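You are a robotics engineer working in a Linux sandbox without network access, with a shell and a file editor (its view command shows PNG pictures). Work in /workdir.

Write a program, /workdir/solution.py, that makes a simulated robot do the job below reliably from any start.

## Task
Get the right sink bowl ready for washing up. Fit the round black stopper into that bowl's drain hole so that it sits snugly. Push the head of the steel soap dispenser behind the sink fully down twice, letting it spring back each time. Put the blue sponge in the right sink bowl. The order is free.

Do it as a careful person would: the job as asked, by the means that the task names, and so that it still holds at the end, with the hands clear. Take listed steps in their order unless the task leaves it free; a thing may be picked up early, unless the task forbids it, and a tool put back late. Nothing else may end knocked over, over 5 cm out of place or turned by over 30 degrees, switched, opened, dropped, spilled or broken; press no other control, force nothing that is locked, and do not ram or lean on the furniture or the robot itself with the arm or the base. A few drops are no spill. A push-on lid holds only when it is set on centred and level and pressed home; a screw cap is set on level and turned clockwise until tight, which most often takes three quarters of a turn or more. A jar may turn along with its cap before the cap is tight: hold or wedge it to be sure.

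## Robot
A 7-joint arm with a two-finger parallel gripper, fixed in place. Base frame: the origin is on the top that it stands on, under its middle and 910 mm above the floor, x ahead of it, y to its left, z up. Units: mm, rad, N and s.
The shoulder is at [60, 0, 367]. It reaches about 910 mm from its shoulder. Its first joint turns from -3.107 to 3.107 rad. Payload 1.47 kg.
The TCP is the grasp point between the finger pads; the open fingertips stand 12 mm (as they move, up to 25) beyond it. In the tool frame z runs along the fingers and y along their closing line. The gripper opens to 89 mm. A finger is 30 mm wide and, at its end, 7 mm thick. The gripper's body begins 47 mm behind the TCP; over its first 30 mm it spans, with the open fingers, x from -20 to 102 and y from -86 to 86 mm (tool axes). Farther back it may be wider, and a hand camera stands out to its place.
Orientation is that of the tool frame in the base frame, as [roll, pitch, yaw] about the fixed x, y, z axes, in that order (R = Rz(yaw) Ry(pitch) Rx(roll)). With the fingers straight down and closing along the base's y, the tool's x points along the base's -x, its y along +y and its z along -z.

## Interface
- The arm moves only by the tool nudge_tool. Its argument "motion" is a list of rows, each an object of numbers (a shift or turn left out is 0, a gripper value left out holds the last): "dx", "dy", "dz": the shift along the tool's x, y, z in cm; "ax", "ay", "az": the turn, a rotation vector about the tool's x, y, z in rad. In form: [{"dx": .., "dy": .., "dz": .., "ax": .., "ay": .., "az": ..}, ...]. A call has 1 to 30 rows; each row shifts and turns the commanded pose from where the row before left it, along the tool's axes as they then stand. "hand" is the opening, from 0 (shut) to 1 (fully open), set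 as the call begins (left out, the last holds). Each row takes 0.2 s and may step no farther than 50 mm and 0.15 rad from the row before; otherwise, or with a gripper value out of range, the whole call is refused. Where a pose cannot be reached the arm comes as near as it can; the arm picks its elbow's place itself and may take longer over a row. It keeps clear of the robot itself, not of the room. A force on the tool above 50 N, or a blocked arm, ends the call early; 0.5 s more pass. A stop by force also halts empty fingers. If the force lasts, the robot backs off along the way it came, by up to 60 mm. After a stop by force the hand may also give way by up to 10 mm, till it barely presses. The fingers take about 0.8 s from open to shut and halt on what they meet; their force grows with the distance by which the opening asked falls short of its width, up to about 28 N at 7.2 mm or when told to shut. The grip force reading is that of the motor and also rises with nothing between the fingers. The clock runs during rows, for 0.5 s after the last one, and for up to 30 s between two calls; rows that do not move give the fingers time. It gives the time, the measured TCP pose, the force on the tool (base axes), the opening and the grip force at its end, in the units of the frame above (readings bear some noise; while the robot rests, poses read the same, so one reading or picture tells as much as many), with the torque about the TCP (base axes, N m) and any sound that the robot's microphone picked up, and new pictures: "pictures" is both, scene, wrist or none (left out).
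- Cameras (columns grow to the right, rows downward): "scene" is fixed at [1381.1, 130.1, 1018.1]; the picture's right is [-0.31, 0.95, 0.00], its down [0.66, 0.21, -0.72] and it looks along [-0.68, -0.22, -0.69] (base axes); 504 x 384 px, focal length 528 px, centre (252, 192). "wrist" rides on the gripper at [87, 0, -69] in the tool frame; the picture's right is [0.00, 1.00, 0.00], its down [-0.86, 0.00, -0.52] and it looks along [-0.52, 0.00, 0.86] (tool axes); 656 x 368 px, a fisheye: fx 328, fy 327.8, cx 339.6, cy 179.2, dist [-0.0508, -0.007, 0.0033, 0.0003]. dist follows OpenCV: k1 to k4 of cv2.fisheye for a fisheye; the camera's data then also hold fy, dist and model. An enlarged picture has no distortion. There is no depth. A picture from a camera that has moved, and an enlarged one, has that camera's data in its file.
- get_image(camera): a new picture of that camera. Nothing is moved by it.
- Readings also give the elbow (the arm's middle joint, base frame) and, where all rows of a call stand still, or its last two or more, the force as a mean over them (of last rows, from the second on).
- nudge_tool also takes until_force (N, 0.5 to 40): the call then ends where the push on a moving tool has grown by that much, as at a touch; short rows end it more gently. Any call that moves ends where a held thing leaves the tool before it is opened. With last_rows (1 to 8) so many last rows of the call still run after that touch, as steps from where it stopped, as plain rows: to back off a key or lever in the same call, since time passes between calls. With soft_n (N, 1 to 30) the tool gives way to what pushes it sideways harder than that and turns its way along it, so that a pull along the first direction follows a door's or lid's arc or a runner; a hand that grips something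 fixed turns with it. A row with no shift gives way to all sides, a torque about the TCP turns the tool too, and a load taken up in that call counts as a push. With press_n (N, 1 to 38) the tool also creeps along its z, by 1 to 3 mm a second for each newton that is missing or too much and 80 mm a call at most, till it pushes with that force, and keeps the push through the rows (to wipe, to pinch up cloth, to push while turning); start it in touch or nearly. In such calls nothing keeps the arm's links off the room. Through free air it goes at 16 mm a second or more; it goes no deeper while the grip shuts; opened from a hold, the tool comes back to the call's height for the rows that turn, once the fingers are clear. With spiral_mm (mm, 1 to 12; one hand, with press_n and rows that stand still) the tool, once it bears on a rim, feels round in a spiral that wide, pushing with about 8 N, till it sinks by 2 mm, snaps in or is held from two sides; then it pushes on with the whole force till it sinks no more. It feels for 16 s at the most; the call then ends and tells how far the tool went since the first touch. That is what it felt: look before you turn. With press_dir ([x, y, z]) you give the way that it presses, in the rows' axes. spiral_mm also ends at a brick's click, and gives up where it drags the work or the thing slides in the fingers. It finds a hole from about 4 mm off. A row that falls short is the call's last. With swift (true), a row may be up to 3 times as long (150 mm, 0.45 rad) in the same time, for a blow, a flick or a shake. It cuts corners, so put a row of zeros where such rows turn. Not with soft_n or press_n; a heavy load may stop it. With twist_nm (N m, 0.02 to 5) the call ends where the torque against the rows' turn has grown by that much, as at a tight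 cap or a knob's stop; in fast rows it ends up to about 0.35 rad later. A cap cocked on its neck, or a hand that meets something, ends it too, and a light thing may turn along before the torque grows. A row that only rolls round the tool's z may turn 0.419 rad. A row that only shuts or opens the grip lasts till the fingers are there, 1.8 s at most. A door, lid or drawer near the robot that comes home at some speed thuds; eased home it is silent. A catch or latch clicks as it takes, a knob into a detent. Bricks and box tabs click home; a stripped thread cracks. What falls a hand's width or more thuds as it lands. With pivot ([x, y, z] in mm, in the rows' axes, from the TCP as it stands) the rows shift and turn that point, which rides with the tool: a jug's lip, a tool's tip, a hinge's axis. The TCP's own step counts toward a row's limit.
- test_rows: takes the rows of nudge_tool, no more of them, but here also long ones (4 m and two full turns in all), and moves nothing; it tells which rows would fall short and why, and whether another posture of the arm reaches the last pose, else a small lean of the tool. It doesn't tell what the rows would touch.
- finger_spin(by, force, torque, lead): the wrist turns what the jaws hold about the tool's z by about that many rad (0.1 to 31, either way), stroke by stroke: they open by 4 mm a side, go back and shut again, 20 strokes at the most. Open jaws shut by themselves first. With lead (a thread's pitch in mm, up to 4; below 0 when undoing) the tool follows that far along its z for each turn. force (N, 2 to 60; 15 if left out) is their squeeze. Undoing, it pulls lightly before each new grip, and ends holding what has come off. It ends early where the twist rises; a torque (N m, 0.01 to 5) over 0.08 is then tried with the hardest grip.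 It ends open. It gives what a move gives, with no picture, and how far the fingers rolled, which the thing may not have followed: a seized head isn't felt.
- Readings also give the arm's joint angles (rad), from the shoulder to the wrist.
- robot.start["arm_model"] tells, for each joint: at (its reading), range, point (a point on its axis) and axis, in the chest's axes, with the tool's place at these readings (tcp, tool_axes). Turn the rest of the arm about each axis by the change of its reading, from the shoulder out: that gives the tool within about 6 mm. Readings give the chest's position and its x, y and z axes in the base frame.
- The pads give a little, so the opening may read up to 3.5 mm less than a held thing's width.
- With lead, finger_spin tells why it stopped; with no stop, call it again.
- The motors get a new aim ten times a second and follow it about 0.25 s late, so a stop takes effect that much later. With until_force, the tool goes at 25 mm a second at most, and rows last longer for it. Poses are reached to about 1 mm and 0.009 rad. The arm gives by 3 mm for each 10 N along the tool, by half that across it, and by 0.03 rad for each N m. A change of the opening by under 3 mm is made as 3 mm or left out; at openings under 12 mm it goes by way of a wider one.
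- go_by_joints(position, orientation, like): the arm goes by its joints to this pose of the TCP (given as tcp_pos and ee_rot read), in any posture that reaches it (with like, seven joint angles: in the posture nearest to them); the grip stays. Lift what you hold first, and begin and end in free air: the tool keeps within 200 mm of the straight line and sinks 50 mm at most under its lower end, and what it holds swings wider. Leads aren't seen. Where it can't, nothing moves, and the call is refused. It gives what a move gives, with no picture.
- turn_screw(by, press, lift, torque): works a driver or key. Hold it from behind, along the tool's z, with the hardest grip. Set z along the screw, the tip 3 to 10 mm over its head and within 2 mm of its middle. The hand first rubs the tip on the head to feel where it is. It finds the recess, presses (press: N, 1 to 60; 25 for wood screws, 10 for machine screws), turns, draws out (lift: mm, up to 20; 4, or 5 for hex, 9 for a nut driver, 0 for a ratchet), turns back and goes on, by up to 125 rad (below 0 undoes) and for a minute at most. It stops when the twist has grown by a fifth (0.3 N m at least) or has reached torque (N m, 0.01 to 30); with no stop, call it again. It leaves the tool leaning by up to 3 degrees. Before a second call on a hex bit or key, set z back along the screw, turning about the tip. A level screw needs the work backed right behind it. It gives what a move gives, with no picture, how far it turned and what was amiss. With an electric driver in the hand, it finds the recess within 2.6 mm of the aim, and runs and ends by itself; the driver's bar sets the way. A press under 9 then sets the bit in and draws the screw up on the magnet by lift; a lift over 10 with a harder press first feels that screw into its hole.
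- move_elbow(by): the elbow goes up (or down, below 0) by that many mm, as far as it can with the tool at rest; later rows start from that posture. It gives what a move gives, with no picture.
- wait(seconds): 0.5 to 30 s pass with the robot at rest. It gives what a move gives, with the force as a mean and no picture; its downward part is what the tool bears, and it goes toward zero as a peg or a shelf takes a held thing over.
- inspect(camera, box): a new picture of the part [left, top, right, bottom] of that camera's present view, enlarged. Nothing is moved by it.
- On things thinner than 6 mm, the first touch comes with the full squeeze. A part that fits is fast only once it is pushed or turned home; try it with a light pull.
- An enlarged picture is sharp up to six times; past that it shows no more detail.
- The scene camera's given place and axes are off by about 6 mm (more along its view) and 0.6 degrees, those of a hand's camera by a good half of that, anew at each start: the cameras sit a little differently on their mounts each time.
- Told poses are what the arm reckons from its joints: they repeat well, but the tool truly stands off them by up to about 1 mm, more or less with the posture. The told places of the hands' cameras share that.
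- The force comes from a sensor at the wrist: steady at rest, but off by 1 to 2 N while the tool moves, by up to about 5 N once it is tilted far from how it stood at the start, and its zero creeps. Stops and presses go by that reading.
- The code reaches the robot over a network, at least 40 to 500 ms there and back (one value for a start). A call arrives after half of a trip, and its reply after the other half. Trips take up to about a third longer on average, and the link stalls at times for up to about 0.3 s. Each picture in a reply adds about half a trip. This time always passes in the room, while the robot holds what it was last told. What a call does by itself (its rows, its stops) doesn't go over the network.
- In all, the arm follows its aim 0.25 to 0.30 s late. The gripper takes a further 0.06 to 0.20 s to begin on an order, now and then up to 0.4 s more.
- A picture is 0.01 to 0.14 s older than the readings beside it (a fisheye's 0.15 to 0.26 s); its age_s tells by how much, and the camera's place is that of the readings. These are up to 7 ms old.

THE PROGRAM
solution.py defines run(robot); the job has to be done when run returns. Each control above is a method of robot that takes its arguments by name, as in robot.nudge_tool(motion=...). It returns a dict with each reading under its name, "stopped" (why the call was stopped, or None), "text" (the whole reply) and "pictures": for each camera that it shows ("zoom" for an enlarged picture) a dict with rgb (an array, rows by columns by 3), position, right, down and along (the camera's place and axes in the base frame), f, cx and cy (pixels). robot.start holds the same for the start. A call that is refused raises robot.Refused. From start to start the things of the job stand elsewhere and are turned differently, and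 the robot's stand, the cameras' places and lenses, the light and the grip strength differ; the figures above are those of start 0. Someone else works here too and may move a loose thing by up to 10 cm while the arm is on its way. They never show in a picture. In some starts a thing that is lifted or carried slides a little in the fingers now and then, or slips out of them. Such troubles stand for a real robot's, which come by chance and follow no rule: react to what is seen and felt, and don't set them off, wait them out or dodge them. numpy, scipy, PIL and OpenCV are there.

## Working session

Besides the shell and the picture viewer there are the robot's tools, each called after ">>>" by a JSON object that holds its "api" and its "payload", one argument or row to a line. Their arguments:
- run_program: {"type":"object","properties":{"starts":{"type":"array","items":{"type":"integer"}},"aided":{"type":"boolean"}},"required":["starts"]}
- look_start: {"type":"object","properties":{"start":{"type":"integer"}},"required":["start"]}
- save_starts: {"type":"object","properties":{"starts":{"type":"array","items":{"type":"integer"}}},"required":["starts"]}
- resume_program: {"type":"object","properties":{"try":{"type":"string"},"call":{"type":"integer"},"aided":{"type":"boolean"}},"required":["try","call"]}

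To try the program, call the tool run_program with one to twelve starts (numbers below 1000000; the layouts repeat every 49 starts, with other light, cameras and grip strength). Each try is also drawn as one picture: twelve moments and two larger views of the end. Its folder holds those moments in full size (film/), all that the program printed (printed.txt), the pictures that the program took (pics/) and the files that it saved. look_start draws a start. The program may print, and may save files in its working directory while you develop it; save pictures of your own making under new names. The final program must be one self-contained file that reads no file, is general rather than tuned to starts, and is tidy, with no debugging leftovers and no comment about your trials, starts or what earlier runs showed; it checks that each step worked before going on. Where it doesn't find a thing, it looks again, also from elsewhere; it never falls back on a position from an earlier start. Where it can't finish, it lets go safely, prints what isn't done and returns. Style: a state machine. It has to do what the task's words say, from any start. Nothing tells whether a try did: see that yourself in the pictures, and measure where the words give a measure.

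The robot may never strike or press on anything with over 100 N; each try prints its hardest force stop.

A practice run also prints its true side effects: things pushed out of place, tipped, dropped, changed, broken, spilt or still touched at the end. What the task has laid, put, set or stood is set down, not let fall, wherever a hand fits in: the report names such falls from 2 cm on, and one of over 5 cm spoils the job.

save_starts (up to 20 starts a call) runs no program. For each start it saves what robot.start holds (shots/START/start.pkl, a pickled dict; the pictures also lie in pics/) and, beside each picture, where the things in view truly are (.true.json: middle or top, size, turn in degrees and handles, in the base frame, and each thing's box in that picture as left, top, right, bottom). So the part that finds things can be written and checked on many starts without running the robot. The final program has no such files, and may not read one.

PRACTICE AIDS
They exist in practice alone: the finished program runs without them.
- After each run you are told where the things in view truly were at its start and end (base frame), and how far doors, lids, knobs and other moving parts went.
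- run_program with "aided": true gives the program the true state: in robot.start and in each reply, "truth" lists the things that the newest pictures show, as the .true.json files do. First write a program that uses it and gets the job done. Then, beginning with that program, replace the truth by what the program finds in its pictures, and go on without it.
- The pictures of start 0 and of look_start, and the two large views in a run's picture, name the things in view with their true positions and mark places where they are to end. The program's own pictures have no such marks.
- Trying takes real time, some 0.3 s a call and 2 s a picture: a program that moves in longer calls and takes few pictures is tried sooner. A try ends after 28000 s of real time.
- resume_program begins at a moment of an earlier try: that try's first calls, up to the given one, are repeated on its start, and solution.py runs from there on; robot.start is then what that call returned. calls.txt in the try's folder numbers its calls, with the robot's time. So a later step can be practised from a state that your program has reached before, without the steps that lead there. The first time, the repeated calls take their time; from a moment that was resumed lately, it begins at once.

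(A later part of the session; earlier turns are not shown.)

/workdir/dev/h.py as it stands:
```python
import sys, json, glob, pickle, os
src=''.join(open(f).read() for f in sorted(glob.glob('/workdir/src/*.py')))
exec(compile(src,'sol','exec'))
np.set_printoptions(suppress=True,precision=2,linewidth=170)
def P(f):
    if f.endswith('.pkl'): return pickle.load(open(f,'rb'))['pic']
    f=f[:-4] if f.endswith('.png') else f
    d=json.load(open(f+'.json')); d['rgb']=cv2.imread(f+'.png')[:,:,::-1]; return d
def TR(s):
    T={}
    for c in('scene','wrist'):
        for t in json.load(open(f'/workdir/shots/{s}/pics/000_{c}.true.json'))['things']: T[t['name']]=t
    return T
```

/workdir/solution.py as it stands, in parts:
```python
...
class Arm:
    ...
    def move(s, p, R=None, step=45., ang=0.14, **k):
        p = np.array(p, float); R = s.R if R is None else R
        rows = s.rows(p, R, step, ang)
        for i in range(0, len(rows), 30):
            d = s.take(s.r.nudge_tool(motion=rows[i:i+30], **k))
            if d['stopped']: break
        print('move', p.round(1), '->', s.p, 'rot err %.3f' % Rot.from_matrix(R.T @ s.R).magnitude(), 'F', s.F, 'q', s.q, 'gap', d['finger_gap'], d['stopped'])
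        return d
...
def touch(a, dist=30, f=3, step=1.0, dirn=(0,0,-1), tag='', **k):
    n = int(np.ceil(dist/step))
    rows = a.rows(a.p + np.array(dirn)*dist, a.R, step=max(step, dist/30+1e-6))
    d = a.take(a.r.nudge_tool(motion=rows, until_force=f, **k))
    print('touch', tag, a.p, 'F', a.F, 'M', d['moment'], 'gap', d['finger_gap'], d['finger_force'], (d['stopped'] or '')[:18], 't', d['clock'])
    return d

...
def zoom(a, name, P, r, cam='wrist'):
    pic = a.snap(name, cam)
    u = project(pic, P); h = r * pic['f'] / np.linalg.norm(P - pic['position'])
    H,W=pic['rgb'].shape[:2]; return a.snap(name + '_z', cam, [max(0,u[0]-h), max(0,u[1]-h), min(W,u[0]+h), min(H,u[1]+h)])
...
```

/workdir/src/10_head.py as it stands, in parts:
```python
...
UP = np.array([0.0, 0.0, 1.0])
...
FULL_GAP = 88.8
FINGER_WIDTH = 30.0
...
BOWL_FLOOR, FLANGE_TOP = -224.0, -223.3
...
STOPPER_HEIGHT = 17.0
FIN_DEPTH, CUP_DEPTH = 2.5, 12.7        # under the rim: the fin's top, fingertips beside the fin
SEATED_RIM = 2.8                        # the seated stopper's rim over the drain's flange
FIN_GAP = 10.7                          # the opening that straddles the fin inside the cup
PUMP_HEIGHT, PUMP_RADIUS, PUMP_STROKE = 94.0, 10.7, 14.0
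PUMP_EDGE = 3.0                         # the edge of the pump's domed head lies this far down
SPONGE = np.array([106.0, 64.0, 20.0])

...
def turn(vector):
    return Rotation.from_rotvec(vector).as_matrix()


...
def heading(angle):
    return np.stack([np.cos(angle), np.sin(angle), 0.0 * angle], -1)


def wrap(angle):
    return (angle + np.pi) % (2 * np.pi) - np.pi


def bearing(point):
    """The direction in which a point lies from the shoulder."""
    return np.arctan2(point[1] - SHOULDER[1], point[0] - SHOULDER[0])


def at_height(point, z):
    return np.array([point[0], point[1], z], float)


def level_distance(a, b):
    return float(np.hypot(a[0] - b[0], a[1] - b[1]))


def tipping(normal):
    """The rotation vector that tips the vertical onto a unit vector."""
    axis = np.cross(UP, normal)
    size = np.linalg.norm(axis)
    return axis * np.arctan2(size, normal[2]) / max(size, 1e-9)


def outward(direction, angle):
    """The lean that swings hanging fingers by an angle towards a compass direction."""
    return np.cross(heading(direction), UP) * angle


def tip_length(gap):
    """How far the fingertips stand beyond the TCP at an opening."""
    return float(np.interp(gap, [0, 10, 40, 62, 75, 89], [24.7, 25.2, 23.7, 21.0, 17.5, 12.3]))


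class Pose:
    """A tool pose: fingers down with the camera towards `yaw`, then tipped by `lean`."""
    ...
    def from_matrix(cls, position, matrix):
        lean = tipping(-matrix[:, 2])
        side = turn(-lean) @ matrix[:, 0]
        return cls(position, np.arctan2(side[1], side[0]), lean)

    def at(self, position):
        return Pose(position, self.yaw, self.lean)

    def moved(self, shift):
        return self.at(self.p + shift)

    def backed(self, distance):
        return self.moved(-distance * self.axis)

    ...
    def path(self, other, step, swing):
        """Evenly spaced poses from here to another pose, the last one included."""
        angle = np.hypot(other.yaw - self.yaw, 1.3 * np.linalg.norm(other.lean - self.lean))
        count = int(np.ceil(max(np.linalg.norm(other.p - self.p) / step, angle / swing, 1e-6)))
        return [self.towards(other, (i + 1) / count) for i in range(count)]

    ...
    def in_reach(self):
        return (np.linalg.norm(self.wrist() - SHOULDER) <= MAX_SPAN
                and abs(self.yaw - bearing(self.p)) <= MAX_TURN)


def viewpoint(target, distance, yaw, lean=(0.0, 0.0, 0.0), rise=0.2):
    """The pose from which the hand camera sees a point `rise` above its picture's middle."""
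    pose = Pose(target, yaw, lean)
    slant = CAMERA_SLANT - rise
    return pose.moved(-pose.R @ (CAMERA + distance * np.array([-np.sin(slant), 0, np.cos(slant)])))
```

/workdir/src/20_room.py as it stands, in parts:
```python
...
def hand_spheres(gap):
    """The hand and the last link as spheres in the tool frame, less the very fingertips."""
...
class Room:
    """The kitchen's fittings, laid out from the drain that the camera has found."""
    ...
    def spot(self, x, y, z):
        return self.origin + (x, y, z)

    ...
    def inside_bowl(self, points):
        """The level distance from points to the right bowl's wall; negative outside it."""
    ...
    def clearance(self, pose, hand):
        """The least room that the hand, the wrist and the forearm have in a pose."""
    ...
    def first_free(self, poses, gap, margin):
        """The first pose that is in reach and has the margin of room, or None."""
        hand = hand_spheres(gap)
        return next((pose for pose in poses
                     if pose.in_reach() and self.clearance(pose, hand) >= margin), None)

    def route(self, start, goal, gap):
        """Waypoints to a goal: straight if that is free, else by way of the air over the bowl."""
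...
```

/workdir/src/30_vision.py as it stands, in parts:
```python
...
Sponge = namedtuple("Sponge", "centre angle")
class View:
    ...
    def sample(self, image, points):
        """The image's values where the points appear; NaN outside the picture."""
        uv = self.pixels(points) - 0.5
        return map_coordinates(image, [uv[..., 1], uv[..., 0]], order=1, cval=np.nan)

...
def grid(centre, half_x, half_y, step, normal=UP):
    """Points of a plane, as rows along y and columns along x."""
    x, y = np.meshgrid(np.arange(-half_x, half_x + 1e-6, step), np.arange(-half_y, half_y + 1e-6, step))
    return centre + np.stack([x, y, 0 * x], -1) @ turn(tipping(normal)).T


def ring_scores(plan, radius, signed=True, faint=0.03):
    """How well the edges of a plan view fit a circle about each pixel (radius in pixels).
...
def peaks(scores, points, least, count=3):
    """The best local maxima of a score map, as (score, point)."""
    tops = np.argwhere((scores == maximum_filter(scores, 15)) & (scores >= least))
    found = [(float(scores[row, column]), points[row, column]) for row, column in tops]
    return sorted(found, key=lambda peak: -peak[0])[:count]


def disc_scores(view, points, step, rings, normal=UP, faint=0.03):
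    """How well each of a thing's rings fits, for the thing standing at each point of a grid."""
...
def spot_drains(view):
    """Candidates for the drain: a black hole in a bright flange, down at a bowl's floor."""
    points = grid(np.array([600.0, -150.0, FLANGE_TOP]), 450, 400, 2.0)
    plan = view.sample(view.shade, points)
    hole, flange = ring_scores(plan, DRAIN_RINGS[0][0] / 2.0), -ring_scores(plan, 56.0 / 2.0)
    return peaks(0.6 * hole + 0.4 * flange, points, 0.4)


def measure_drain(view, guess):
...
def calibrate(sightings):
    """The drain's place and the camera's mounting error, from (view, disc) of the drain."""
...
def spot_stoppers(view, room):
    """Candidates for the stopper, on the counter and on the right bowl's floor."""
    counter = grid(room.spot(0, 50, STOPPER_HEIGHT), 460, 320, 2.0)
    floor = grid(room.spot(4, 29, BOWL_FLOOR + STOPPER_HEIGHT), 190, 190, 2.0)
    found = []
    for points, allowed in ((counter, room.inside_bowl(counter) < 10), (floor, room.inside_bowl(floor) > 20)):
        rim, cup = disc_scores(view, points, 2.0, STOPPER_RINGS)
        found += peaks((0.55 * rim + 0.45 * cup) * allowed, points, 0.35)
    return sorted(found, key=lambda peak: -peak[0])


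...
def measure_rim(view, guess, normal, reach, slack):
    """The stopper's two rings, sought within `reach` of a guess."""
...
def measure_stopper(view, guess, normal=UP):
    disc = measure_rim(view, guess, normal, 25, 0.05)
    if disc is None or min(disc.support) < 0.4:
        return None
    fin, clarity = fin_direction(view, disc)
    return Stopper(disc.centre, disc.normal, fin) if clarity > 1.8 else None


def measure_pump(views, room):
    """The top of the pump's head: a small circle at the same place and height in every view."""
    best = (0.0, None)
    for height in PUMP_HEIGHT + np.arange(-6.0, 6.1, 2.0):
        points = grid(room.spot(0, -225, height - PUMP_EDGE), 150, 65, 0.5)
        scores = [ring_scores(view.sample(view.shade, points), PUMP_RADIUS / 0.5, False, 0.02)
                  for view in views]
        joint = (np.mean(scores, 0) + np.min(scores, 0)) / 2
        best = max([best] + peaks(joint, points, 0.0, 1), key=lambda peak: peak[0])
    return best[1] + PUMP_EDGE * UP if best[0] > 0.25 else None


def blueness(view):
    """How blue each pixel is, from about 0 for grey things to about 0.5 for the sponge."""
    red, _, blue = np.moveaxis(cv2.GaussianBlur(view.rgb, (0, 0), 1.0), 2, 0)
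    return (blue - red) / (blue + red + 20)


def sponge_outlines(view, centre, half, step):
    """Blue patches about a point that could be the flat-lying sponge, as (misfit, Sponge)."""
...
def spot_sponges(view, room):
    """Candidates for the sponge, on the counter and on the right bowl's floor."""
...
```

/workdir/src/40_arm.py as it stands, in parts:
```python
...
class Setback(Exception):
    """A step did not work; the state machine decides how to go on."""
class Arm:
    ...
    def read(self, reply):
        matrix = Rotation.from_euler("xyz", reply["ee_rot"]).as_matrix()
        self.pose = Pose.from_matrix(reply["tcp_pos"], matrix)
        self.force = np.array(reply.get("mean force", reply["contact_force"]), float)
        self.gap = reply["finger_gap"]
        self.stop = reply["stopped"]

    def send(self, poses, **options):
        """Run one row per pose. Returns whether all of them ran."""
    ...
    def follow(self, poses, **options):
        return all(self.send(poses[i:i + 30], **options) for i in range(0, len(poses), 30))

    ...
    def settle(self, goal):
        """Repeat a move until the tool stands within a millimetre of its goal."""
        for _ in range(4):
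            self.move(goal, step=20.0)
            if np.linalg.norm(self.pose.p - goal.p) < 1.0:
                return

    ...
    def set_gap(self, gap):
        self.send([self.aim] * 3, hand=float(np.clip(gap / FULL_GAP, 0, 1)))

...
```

View /tmp/a.png

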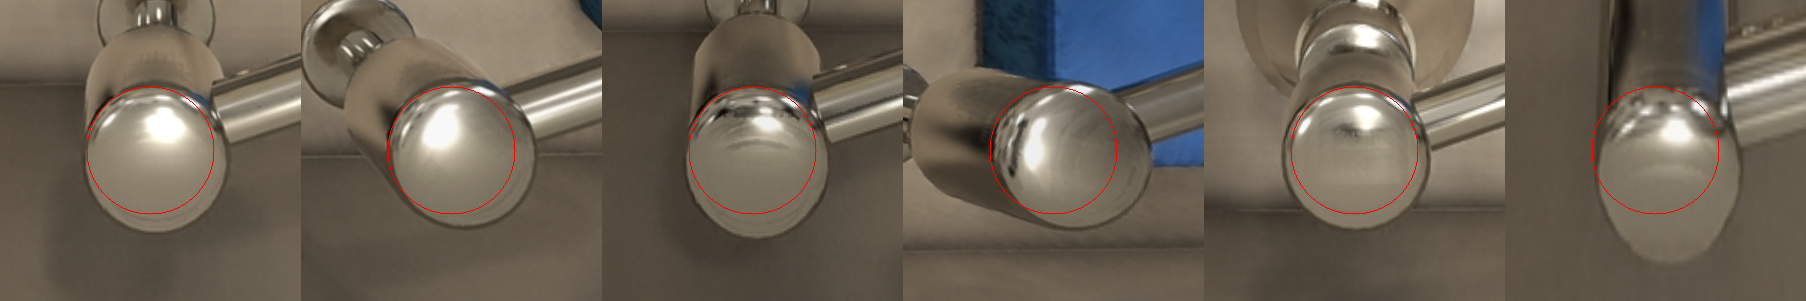

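```bash
cd /workdir && python3 - <<'E'
import re
s=open('src/10_head.py').read()
s=s.replace("PUMP_HEIGHT, PUMP_RADIUS, PUMP_STROKE = 94.0, 10.7, 14.0\nPUMP_EDGE = 3.0                         # the edge of the pump's domed head lies this far down\n","PUMP_HEIGHT, PUMP_RADIUS, PUMP_STROKE = 94.0, 11.5, 14.0\n")
open('src/10_head.py','w').write(s)
s=open('src/30_vision.py').read()
a=s.index('def measure_pump'); b=s.index('def blueness')
s=s[:a]+'''def measure_pump(views, middle, half):
    """The top of the pump's head: a small circle at the same place and height in every view."""
    found = []
    for rise in np.arange(-6.0, 6.1, 2.0) if len(views) > 1 else [0.0]:
        points = grid(middle + rise * UP, half[0], half[1], 0.5)
        scores = [ring_scores(view.sample(view.shade, points), PUMP_RADIUS / 0.5, False, 0.02)
                  for view in views]
        found += peaks((np.mean(scores, 0) + np.min(scores, 0)) / 2, points, 0.3, 1)
    return max(found, key=lambda peak: peak[0])[1] if found else None


'''+s[b:]
s=s.replace('''    return sorted(found, key=lambda peak: -peak[0])


def fin_direction''','''    return [point for _, point in
            sorted(found, key=lambda peak: (level_distance(peak[1], room.drain) < 15, -peak[0]))]


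def fin_direction''')
s=s.replace('''"""Candidates for the stopper, on the counter and on the right bowl's floor."""''','''"""Places where the stopper may lie, on the counter or in the right bowl; the drain comes last."""''')
s=s.replace('''    return peaks(0.6 * hole + 0.4 * flange, points, 0.4)''','''    return [point for _, point in peaks(0.6 * hole + 0.4 * flange, points, 0.55)]''')
open('src/30_vision.py','w').write(s)
E
cat > src/50_plan.py <<'E'

# ---------------------------------------------------------------- planning

def fin_pose(stopper, lean_over):
    """Fingertips either side of the fin at the cup's bottom, the hand tipped along the fin."""
    fin = turn(-tipping(stopper.normal)) @ stopper.fin
    yaw, facing = np.arctan2(fin[1], fin[0]), bearing(stopper.centre)
    poses = []
    for side in sorted((yaw, yaw + np.pi), key=lambda angle: abs(wrap(angle - facing))):
        matrix = turn(tipping(stopper.normal)) @ Pose(stopper.centre, side, outward(side, lean_over)).R
        poses.append(Pose.from_matrix(stopper.centre, matrix))
    return [in_cup(stopper, pose) for pose in poses]


def in_cup(stopper, pose):
    """A pose of the same orientation with the straddling fingertips down in the stopper's cup."""
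    slant = np.linalg.norm(np.cross(pose.axis, stopper.normal))
    tips = stopper.centre - (CUP_DEPTH - 12 * slant) * stopper.normal
    return pose.at(tips - tip_length(FIN_GAP) * pose.axis)


def seating_lean(room):
    """The least outward lean with which the hand reaches down to the drain."""
    facing = bearing(room.drain)
    for angle in np.arange(0.0, 0.5, 0.02):
        if Pose(room.drain + 8 * UP, facing, outward(facing, angle)).in_reach():
            return float(angle)
    return 0.5


def sponge_pose(centre, yaw, offset, pitch, skew=0.0, roll=0.0):
    """Fingers across the sponge's width, `offset` from its middle along the camera's heading.

    The hand is tipped along the sponge by `pitch` and across it by `roll`, and is turned
    off its length by `skew`.
    """
    pose = Pose(centre + offset * heading(yaw), yaw + skew,
                outward(yaw + skew, pitch) + outward(yaw + skew + np.pi / 2, roll))
    corners = [(x, y, tip_length(SPONGE_SQUEEZE))
               for x in (-FINGER_WIDTH / 2, FINGER_WIDTH / 2) for y in (-35, 35)]
    lowest = (corners @ pose.R[2]).min() + SPONGE[2] / 2
    return pose.backed((2.0 - lowest) / -pose.axis[2])


def plan_sponge_grip(sponge, room):
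    """The plainest grip that has room and is in reach, as (pose, offset, pitch), or None."""
    def cost(choice):
        _, offset, pitch, skew, roll = choice
        return abs(offset) / 150 + abs(pitch) + 0.3 * max(-pitch, 0) + 1.2 * abs(skew) + 3 * abs(roll)

    hand = hand_spheres(FULL_GAP)
    choices = sorted(product((sponge.angle, sponge.angle + np.pi), (0, -18, 18, -34, 34),
                             np.arange(-0.3, 0.91, 0.15), np.arange(-0.36, 0.37, 0.09),
                             (0, -0.08, 0.08, -0.16, 0.16)), key=cost)
    for margin in (10.0, 4.0):
        for yaw, offset, pitch, skew, roll in choices:
            pose = sponge_pose(sponge.centre, yaw, offset, pitch, skew, roll)
            if pose.in_reach() and all(room.clearance(pose.backed(back), hand) >= margin
                                       for back in (0, 25, 50)):
                return pose, offset, pitch
    return None


def plan_sponge_rest(room, offset, pitch, yaw_now):
    """Where to lay the held sponge flat on the bowl's floor beside the drain, or None.

    Where the bowl has no room for the grip's pitch, the sponge swivels flat between the pads.
    """
    footprint = np.array(list(product(np.linspace(-0.5, 0.5, 7), (-0.5, 0, 0.5), [0]))) * SPONGE
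    spots = []
    for x, y, yaw in product(range(-90, 101, 12), range(-10, 131, 12), np.arange(-12, 12) * np.pi / 12):
        centre = room.spot(x, y, BOWL_FLOOR + SPONGE[2] / 2)
        outline = centre + footprint @ turn(yaw * UP).T
        free = min(room.inside_bowl(outline - 7 * UP).min(),
                   np.linalg.norm(outline[:, :2] - room.drain[:2], axis=1).min() - 48)
        if free >= 6:
            spots.append((abs(yaw - yaw_now) - min(free, 16) / 4, centre, yaw))
    spots.sort(key=lambda spot: spot[0])
    hand = hand_spheres(SPONGE_RELEASE)
    for swivel in (0.0, 0.1, 0.2, 0.3, 0.45, 0.6, 0.75, 0.9):
        for _, centre, yaw in spots:
            pose = sponge_pose(centre, yaw, offset, pitch - np.copysign(swivel, pitch))
            if pose.in_reach() and all(room.clearance(pose.moved(rise * UP), hand) >= 10
                                       for rise in (0, 40, 120, 240)):
                return pose
    return None

E
cat > src/60_job.py <<'E'

# ---------------------------------------------------------------- the job

class Job:
    """The state machine. Each state does one step, checks it and names the next state."""

    # Part of the job: (the state that begins it, how often it may be begun).
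    PARTS = {"stopper": ("find_stopper", 8), "pump": ("find_pump", 4), "sponge": ("find_sponge", 7)}

    def __init__(self, robot):
        self.robot = robot
        self.arm = Arm(robot)
        self.room = None
        self.begun = Counter()
        self.done = set()
        self.last_setback = {}
        self.part = "drain"
        self.stopper = self.sponge = self.sponge_grip = None
        self.last_seen = {}
        self.presses = 0

    def run(self):
        state = "take_posture"
        while state:
            try:
                state = getattr(self, state)()
            except (Setback, self.robot.Refused) as setback:
                print(f"{state}: {setback}")
                state = None if state == "withdraw" else "next_part" if state == "recover" else "recover"
        self.report()

    def report(self):
        left = {"stopper": "the stopper is not seated in the drain",
                "pump": f"the soap pump was pressed home {self.presses} of 2 times",
                "sponge": "the sponge is not set down in the right bowl"}
        for part, text in left.items():
            if part not in self.done:
                print("Not done:", text)
        if self.done == set(left):
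            print("Done: the stopper is seated, the pump pressed twice, the sponge in the bowl.")

    # ---- shared moves

    def travel(self, goal, gap=None):
        """Go to a pose round the fittings, setting the opening on the way."""
        options = {} if gap is None else {"hand": gap / FULL_GAP}
        self.arm.move(*self.room.route(self.arm.aim, goal, max(gap or 0, self.arm.gap)), **options)

    def look_at(self, target, distance, yaw=None, gap=None):
        """Bring the hand camera to a steep view of a point, as near a heading as there is room."""
        facing = bearing(target)
        yaw = facing if yaw is None else yaw
        choices = sorted(product(np.arange(-3.0, 3.1, 0.5), (0.0, 0.15, 0.3, 0.45, 0.6), (0, 60, 140)),
                         key=lambda choice: abs(choice[0]) + 3 * choice[1] + choice[2] / 50)
        pose = self.room.first_free(
            (viewpoint(target, distance + farther, yaw + off, outward(facing, lean))
             for off, lean, farther in choices), FULL_GAP, 18)
        if pose is None:
            raise Setback("there is no place from which to look")
        self.travel(pose, gap)
        return self.arm.view()

    def search(self, first, places):
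        """Pictures in which to seek a loose thing: its last place, the given ones, the room."""
        if first is not None:
            yield self.look_at(first, 330, self.arm.aim.yaw, FULL_GAP)
        for place, yaw in places:
            yield self.look_at(place, 450, yaw, FULL_GAP)
        self.travel(Pose(self.room.spot(-220, 0, 400), 0.0))
        yield self.arm.view("scene")

    # ---- getting the bearings

    def take_posture(self):
        self.arm.move(self.arm.aim.at((360, -40, 480)))
        self.arm.take_posture(Pose((380, 60, 440), np.pi / 2))
        return "next_part"

    def next_part(self):
        if self.room is None:
            self.begun["drain"] += 1
            return "find_drain" if self.begun["drain"] <= 3 else None
        for part, (state, tries) in self.PARTS.items():
            if part not in self.done and self.begun[part] < tries:
                self.begun[part] += 1
                self.part = part
                return state
        return "withdraw"

    def find_drain(self):
        """Find the right bowl's drain, and calibrate the hand camera on it from three sides."""
        arm = self.arm
        for place in ((380, 60, 440), (440, -20, 480), (340, -60, 500)):
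            arm.move(Pose(place, np.pi / 2))
            for guess in spot_drains(arm.view()) or spot_drains(arm.view("scene")):
                arm.move(viewpoint(guess, 640, np.pi / 2).moved((-70, 0, 0)))
                disc = measure_drain(arm.zoom(guess, 110), guess)
                if disc is not None:
                    return self.calibrate_on(at_height(disc.centre, FLANGE_TOP))
        raise Setback("no drain was seen")

    def calibrate_on(self, guess):
        self.room, sightings = Room(guess), []
        self.arm.mount = np.zeros(6)
        for distance, yaw in ((380, 1.5), (300, 0.0), (300, -1.6), (220, -1.6)):
            view = self.arm.zoom(guess, 75, self.look_at(guess, distance, yaw))
            disc = measure_drain(view, guess)
            if disc is not None:
                sightings.append((view, disc))
        if len(sightings) < 3:
            self.travel(Pose(self.room.spot(-120, 100, 440), np.pi / 2))
            self.room = None
            raise Setback("the drain did not show from enough sides")
        drain, self.arm.mount = calibrate(sightings)
        self.room = Room(drain)
        return "next_part"

    # ---- the stopper

    def find_stopper(self):
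        room, tried = self.room, []
        places = [(room.spot(-40, 230, 0), 1.5), (room.spot(0, 30, -150), 1.5),
                  (room.spot(-40, 200, 0), -1.5), (room.spot(-220, 100, 0), 0.0)]
        for view in self.search(self.last_seen.get("stopper"), places):
            for guess in spot_stoppers(view, room)[:2]:
                if sum(np.linalg.norm(guess - other) < 20 for other in tried) >= 2:
                    continue
                tried.append(guess)
                self.stopper = self.examine_stopper(guess)
                if self.stopper is not None:
                    self.last_seen["stopper"] = self.stopper.centre
                    return "grip_stopper"
        self.begun["stopper"] += 3
        raise Setback("the stopper was not seen")

    def examine_stopper(self, guess):
        """The stopper's pose from close by, or None if it is not near the guess."""
        for distance, side in ((200, 0.0), (220, 1.2)):
            view = self.look_at(guess, distance, bearing(guess) + side, FULL_GAP)
            stopper = measure_stopper(self.arm.zoom(guess, 72, view), guess)
            if stopper is not None:
                return stopper
        return None

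    def enter_cup(self, pose):
        """Lower the straddling fingers into the stopper's cup, after a last look at it."""
        arm, stopper = self.arm, self.stopper
        self.travel(pose.backed(45), FIN_GAP)
        disc = measure_rim(arm.zoom(stopper.centre, 62), stopper.centre, stopper.normal, 8, 0.01)
        if disc is None or sum(disc.support) < 0.7 or np.linalg.norm(disc.centre - stopper.centre) > 4:
            raise Setback("the stopper is no longer where it was")
        arm.settle(pose.backed(16))
        arm.touch(pose.backed(-4), 3.5, step=1.2)
        if (pose.p - arm.pose.p) @ pose.axis > 3.5:
            arm.move(pose.backed(30))
            raise Setback("the fingers did not get into the stopper's cup")

    def grip_stopper(self):
        arm = self.arm
        pose = self.room.first_free(fin_pose(self.stopper, seating_lean(self.room)), FIN_GAP, -5)
        if pose is None:
            return "drag_stopper"
        self.enter_cup(pose)
        arm.set_gap(0)
        self.check_fin_held()
        self.held = pose.R.T @ (self.stopper.centre - arm.pose.p), pose.R.T @ self.stopper.normal
        arm.move(arm.aim.moved(22 * UP), step=8.0)
        self.check_fin_held()
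        return "carry_stopper"

    def check_fin_held(self):
        if not 1.2 < self.arm.gap < 6:
            raise Setback("the fin is not between the fingers")

    def drag_stopper(self):
        """Slide a stopper that cannot be gripped where it lies to a place where it can."""
        arm, room, stopper = self.arm, self.room, self.stopper
        if stopper.centre[2] > 0:
            goal = room.spot(0, min(room.FRONT_STRIP, stopper.centre[1] - room.origin[1] + 20), 0)
            goal[0] = min(stopper.centre[0], 700.0)
        else:
            goal = room.spot(-10, 80, 0)
        shift = at_height(goal - stopper.centre, 0.0)
        upright = fin_pose(stopper, 0.0)
        leans = [outward(direction, angle) for angle in np.arange(0.0, 0.7, 0.04)
                 for direction in (bearing(stopper.centre), np.arctan2(-shift[1], -shift[0]))]
        pose = room.first_free((in_cup(stopper, Pose(base.p, base.yaw, lean))
                                for lean in leans for base in upright), FIN_GAP, -5)
        if pose is None or np.linalg.norm(shift) < 5:
            raise Setback("the stopper lies out of reach")
        self.enter_cup(pose)
        arm.touch(arm.aim.moved(shift), 12.0, step=5.0)
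        self.last_seen["stopper"] = stopper.centre + at_height(arm.pose.p - pose.p, 0.0)
        arm.move(arm.aim.backed(40), step=10.0)
        return "next_part"

    def carry_stopper(self):
        """Carry it low along the counter to the right bowl, then down to just over the drain."""
        arm, room = self.arm, self.room
        lean, start = seating_lean(room), arm.aim
        stops = []
        if start.p[2] > 0 and start.p[0] > room.origin[0] + 90:
            stops += [start.at(room.spot(start.p[0] - room.origin[0] - 20, room.FRONT_STRIP, start.p[2])),
                      start.at(room.spot(50, room.FRONT_STRIP, start.p[2]))]
        facing = bearing(room.drain)
        yaw = facing if lean else np.clip(start.yaw, facing - 2.0, facing + 2.0)
        over = Pose(at_height(room.drain, start.p[2]), yaw, outward(yaw, lean))
        over = over.moved(-at_height(over.R @ self.held[0], 0.0))
        stops += [start.at(over.p)] if start.p[2] > 0 else []
        self.last_seen["stopper"] = None
        try:
            arm.move(*stops, over.at(at_height(over.p, room.drain[2] + 75)), step=22.0, swing=0.09)
            self.check_fin_held()
        finally:
            below = arm.pose.p
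            self.last_seen["stopper"] = at_height(
                below, STOPPER_HEIGHT + (BOWL_FLOOR if room.inside_bowl(below) > 0 else 0))
        return "seat_stopper"

    def seat_stopper(self):
        """See how it hangs in the fingers, lower it level into the drain and press it home."""
        arm, room = self.arm, self.room
        centre, normal = arm.pose.p + arm.pose.R @ self.held[0], arm.pose.R @ self.held[1]
        disc = measure_rim(arm.zoom(centre, 75), centre, normal, 14, 0.08)
        if disc is not None and sum(disc.support) > 0.6:
            centre, normal = disc.centre, disc.normal
        levelling = turn(-tipping(normal)) if normal[2] < np.cos(0.04) else np.eye(3)
        seat = Pose.from_matrix(room.drain + SEATED_RIM * UP + levelling @ (arm.pose.p - centre),
                                levelling @ arm.pose.R)
        arm.settle(seat.moved(20 * UP))
        arm.touch(seat.moved(-6 * UP), 5.0, step=1.5)
        if arm.pose.p[2] - seat.p[2] > 3:
            arm.send([arm.aim] * 5, press_n=10.0, spiral_mm=7.0, press_dir=(-arm.aim.R[2]).tolist())
            arm.aim = arm.pose
        self.check_fin_held()
        arm.touch(arm.aim.moved(-12 * UP), 14.0, step=0.8)
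        arm.set_gap(FIN_GAP)
        arm.move(arm.aim.backed(30), step=8.0)
        return "check_stopper"

    def stopper_is_seated(self):
        rim = self.room.drain + SEATED_RIM * UP
        stopper = self.examine_stopper(rim)
        return (stopper is not None and level_distance(stopper.centre, rim) < 4
                and abs(stopper.centre[2] - rim[2]) < 3 and stopper.normal[2] > np.cos(0.07))

    def check_stopper(self):
        if not self.stopper_is_seated():
            raise Setback("the stopper does not sit flat in the drain")
        self.done.add("stopper")
        return "next_part"

    # ---- the soap pump

    def find_pump(self):
        """Find the pump's head on the strip behind the bowl, from two sides."""
        middle = self.room.spot(0, -225, PUMP_HEIGHT)
        turned = 0.3 * (self.begun["pump"] - 1)
        views = [self.arm.zoom(middle, 140, self.look_at(middle, 250, yaw, FULL_GAP))
                 for yaw in (np.pi / 2 - turned, -np.pi / 2 + turned)]
        self.room.pump = measure_pump(views, middle, (150, 60))
        if self.room.pump is None:
            raise Setback("the soap pump was not seen")
        return "press_pump" if self.presses < 2 else "check_pump"

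    def press_pump(self):
        """Push the head down with the shut fingers until it comes to its hard stop."""
        arm, head = self.arm, self.room.pump
        facing = bearing(head)
        poses = (Pose(head, facing, outward(facing, lean)).backed(tip_length(0))
                 for lean in np.arange(0.0, 0.5, 0.02))
        top = next((pose for pose in poses if pose.in_reach()), None)
        if top is None:
            raise Setback("the soap pump is out of reach")
        self.travel(top.moved(30 * UP), 0.0)
        arm.settle(top.moved(8 * UP))
        zero, trace, bottomed = arm.rest(), [], False
        push, depth = np.zeros(3), -8.0
        while not bottomed and depth < PUMP_STROKE + 8 and len(trace) < 30:
            step = np.clip(min(PUMP_STROKE - depth, (42 - push[2]) / 3.5), 1.0, 10.0)
            goal = arm.aim.moved(0.08 * at_height(push, 0.0) - max(step, min(3.0, (43 - push[2]) / 3.5)) * UP)
            if not arm.follow(arm.aim.path(goal, 3.5, 0.1) + [goal] * 2):
                break
            push, depth = arm.force - zero, top.p[2] - arm.pose.p[2]
            trace.append((push[2], depth))
            bottomed = push[2] > 40 or any(
                push[2] - force > 8 and depth - deep < 0.9 for force, deep in trace)
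        arm.move(top.moved(30 * UP), step=6.0)
        if not bottomed or abs(depth - PUMP_STROKE) > 6:
            raise Setback("the pump's head did not go down to its stop")
        self.presses += 1
        return "check_pump"

    def check_pump(self):
        """See that the head has sprung back to its full height."""
        head = self.room.pump
        view = self.look_at(head, 230, -np.pi / 2, FULL_GAP)
        for _ in range(3):
            seen = measure_pump([self.arm.zoom(head, 45, view)], head, (25, 25))
            if seen is not None and level_distance(seen, head) < 2.5:
                break
            self.arm.rest(1.5)
        else:
            raise Setback("the pump's head was not seen back up")
        if self.presses < 2:
            return "press_pump"
        self.done.add("pump")
        return "next_part"

    # ---- the sponge

    def find_sponge(self):
        room = self.room
        places = [(room.spot(40, -150, 0), -1.5), (room.spot(0, 30, -150), 1.5),
                  (room.spot(60, -120, 0), 1.5), (room.spot(-150, 0, 0), 0.0)]
        for view in self.search(self.last_seen.get("sponge"), places):
            for _, guess in spot_sponges(view, room)[:2]:
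                self.sponge = self.examine_sponge(guess.centre)
                if self.sponge is not None:
                    self.last_seen["sponge"] = self.sponge.centre
                    return "grip_sponge"
        self.begun["sponge"] += 3
        raise Setback("the sponge was not seen")

    def examine_sponge(self, guess):
        """The flat-lying sponge's pose from close by, or None if it is not near the guess."""
        for yaw in (-1.5, 1.5):
            view = self.arm.zoom(guess, 115, self.look_at(guess, 290, yaw, FULL_GAP))
            outlines = sponge_outlines(view, guess, (130, 130), 1.0)
            if outlines and outlines[0][0] < 10:
                return outlines[0][1]
        return None

    def grip_sponge(self):
        arm, sponge = self.arm, self.sponge
        self.sponge_grip = plan_sponge_grip(sponge, self.room)
        if self.sponge_grip is None:
            raise Setback("there is no room to grip the sponge")
        pose = self.sponge_grip[0]
        self.travel(pose.backed(50), FULL_GAP)
        outlines = sponge_outlines(arm.view(), sponge.centre, (130, 130), 1.0)
        if not outlines or level_distance(outlines[0][1].centre, sponge.centre) > 12:
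            raise Setback("the sponge is no longer where it was")
        if arm.touch(pose, 5.0, step=4.0) and np.linalg.norm(arm.pose.p - pose.p) > 6:
            arm.move(pose.backed(50))
            raise Setback("the fingers met something on their way round the sponge")
        arm.set_gap(SPONGE_SQUEEZE)
        arm.move(arm.aim.moved(14 * UP), step=7.0)
        return "lay_sponge"

    def lay_sponge(self):
        arm, room = self.arm, self.room
        _, offset, pitch = self.sponge_grip
        rest = plan_sponge_rest(room, offset, pitch, arm.aim.yaw)
        if rest is None:
            raise Setback("there is no room to lay the sponge down")
        stops = []
        if arm.aim.p[2] > 0:
            over = room.spot(0, 10, 60)
            stops = [arm.aim.moved((0, 100, 10)), arm.aim.at(over), rest.at(over), rest.at(at_height(rest.p, 20))]
        self.last_seen["sponge"] = room.spot(0, 30, BOWL_FLOOR)
        arm.move(*stops, rest.moved(75 * UP), step=22.0, swing=0.1)
        arm.touch(rest.moved(-1.0 * UP), 10.0, step=4.0)
        arm.set_gap(SPONGE_RELEASE)
        self.last_seen["sponge"] = at_height(rest.p - offset * heading(rest.yaw), BOWL_FLOOR + SPONGE[2] / 2)
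        arm.move(arm.aim.moved(60 * UP), step=15.0)
        return "check_sponge"

    def check_sponge(self):
        if self.examine_sponge(self.last_seen["sponge"]) is None:
            raise Setback("the sponge does not lie on the bowl's floor")
        self.done.add("sponge")
        if "stopper" in self.done and not self.stopper_is_seated():
            self.done.remove("stopper")
        return "next_part"

    # ---- endings

    def recover(self):
        """Let go and get clear after a setback."""
        arm = self.arm
        arm.rest()
        arm.aim = arm.pose
        if self.room is not None:
            arm.move(arm.aim.backed(20))
        return "next_part"

    def withdraw(self):
        self.travel(Pose(self.room.spot(-140, 60, 330), 0.0), FULL_GAP)
        return None


def run(robot):
    Job(robot).run()
E
sed -i 's/^SPONGE = .*/SPONGE = np.array([106.0, 64.0, 20.0])\nSPONGE_SQUEEZE, SPONGE_RELEASE = 52.0, 82.0     # openings that hold it and let it go/' src/10_head.py
cat > dev/wrap.py <<'E'

# ======== development logging (not part of the final program)
np.set_printoptions(suppress=True, precision=1, linewidth=200)
def _f(x):
    if isinstance(x, tuple) and hasattr(x, '_fields'): return type(x).__name__+'('+' '.join(_f(v) for v in x)+')'
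    if isinstance(x, Pose): return 'Pose(%s yaw %.2f lean %s)' % (x.p, x.yaw, np.array2string(x.lean[:2], precision=2))
    if isinstance(x, (list, tuple)): return '['+' '.join(_f(v) for v in x)+']'
    if isinstance(x, np.ndarray): return np.array2string(x, precision=3 if np.abs(x).max() <= 1.01 else 1)
    if isinstance(x, float): return '%.2f' % x
    return str(x)
_S = {'truth': {}, 'n': 0, 'state': '', 'clock': 0}
def _log(name, show=lambda r: r):
    fn = globals()[name]
    def w(*a, **k):
        r = fn(*a, **k); print('    ', name, '#%d' % _S['n'], _f(show(r))); return r
    globals()[name] = w
for _n in ('spot_drains','measure_drain','spot_stoppers','measure_rim','measure_pump','plan_sponge_grip','plan_sponge_rest','fin_direction'): _log(_n)
_log('calibrate', lambda r: (r[0], r[1][:3], r[1][3:]*1000)); _log('sponge_outlines', lambda r: r[:2])
class _R:
    def __init__(s, r): s.r = r; s.start = r.start; s.Refused = r.Refused
    def __getattr__(s, n):
        fn = getattr(s.r, n)
        def w(**k):
            k = _fault(s.r, n, k)
            d = fn(**k); _S['n'] += 1; _S['clock'] = d.get('clock', _S['clock'])
            for t in d.get('truth') or []:
                if t['name'] in ('sink stopper', 'scrub sponge'):
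                    key = [t['centre'], t.get('yaw'), t.get('tilt'), t.get('corners')]
                    if _S['truth'].get(t['name']) != key: print('     TRUE', t['name'], *[v for v in key if v is not None])
                    _S['truth'][t['name']] = key
            if n == 'nudge_tool' and (d['stopped'] or _S['state'] in ('press_pump',) or len(k) > 1 and len(k['motion']) < 6):
                print('       #%d' % _S['n'], d['tcp_pos'], 'F', d['contact_force'], 'gap', d['finger_gap'], d['finger_force'], {a: b for a, b in k.items() if a != 'motion'}, (d['stopped'] or '')[:70])
            if 'sound' in d.get('text', ''): print('       SOUND', [l for l in d['text'].split('\n') if 'sound' in l])
            return d
        return w
def _fault(r, n, k): return k
def _state(name):
    fn = getattr(Job, name)
    def w(self, *a):
        _S['state'] = name; print('==', name, 't=%.0f' % _S['clock'], '#%d' % _S['n']); return fn(self, *a)
    setattr(Job, name, w)
for _n in [n for n in vars(Job) if n.split('_')[0] in ('find','grip','drag','carry','seat','check','press','lay','recover','withdraw','right','turn','nudge') and n != 'check_fin_held' and not n.endswith('held')]: _state(_n)
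def run(robot):
    Job(_R(robot)).run()
E
cat > build.sh <<'E'
#!/bin/bash
cd /workdir; cat src/*.py > solution.py
for f in "$@"; do cat dev/$f.py >> solution.py; done
python3 -m py_compile solution.py
E
chmod +x build.sh; ./build.sh wrap
cat > /tmp/t.py <<'E'
exec(open('/workdir/dev/h.py').read())
import time
for dx in (521,571,621,671):
    room=Room([dx,-201.5,-223.3]); room.pump=room.spot(-2,-224,94); t=time.time()
    g=plan_sponge_grip(Sponge(room.spot(110,-190.5,10),np.pi/2),room); t1=time.time()
    print(dx,seating_lean(room),g and (g[0].p-room.origin,round(g[0].yaw,2),g[0].lean,g[1:],room.clearance(g[0],hand_spheres(88.8))),round(t1-t,1))
    if g:
        r=plan_sponge_rest(room,g[1],g[2],g[0].yaw); print('   ',r and (r.p-room.origin,round(r.yaw,2),r.lean),round(time.time()-t1,1))
E
python3 /tmp/t.py
```

```text
521 0.0 (array([ 109.14, -154.21,   26.22]), np.float64(-1.21), array([-0.14, -0.05,  0.  ]), (-34, np.float64(0.14999999999999997)), 12.127420146540604) 0.3
    (array([  10.43,  104.23, -197.78]), np.float64(-0.52), array([-0.07, -0.13,  0.  ])) 0.1
571 0.0 (array([ 109.14, -154.21,   26.22]), np.float64(-1.21), array([-0.14, -0.05,  0.  ]), (-34, np.float64(0.14999999999999997)), 12.127420146540477) 0.2
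    (array([  10.43,  104.23, -197.78]), np.float64(-0.52), array([-0.07, -0.13,  0.  ])) 0.1
621 0.0 (array([ 108.4 , -147.69,   28.54]), np.float64(-1.39), array([-0.44, -0.08,  0.  ]), (-34, np.float64(0.45)), 11.649484418519293) 0.1
    (array([  44.52,   48.8 , -195.46]), np.float64(1.05), array([ 0.39, -0.23,  0.  ])) 0.2
671 0.14 (array([ 103.93, -140.38,   28.49]), np.float64(-1.21), array([-0.7 , -0.26,  0.  ]), (-34, np.float64(0.75)), 19.58276487845861) 0.3
    (array([  26.09,  101.91, -196.33]), np.float64(-0.79), array([-0.21, -0.21,  0.  ])) 0.4
```

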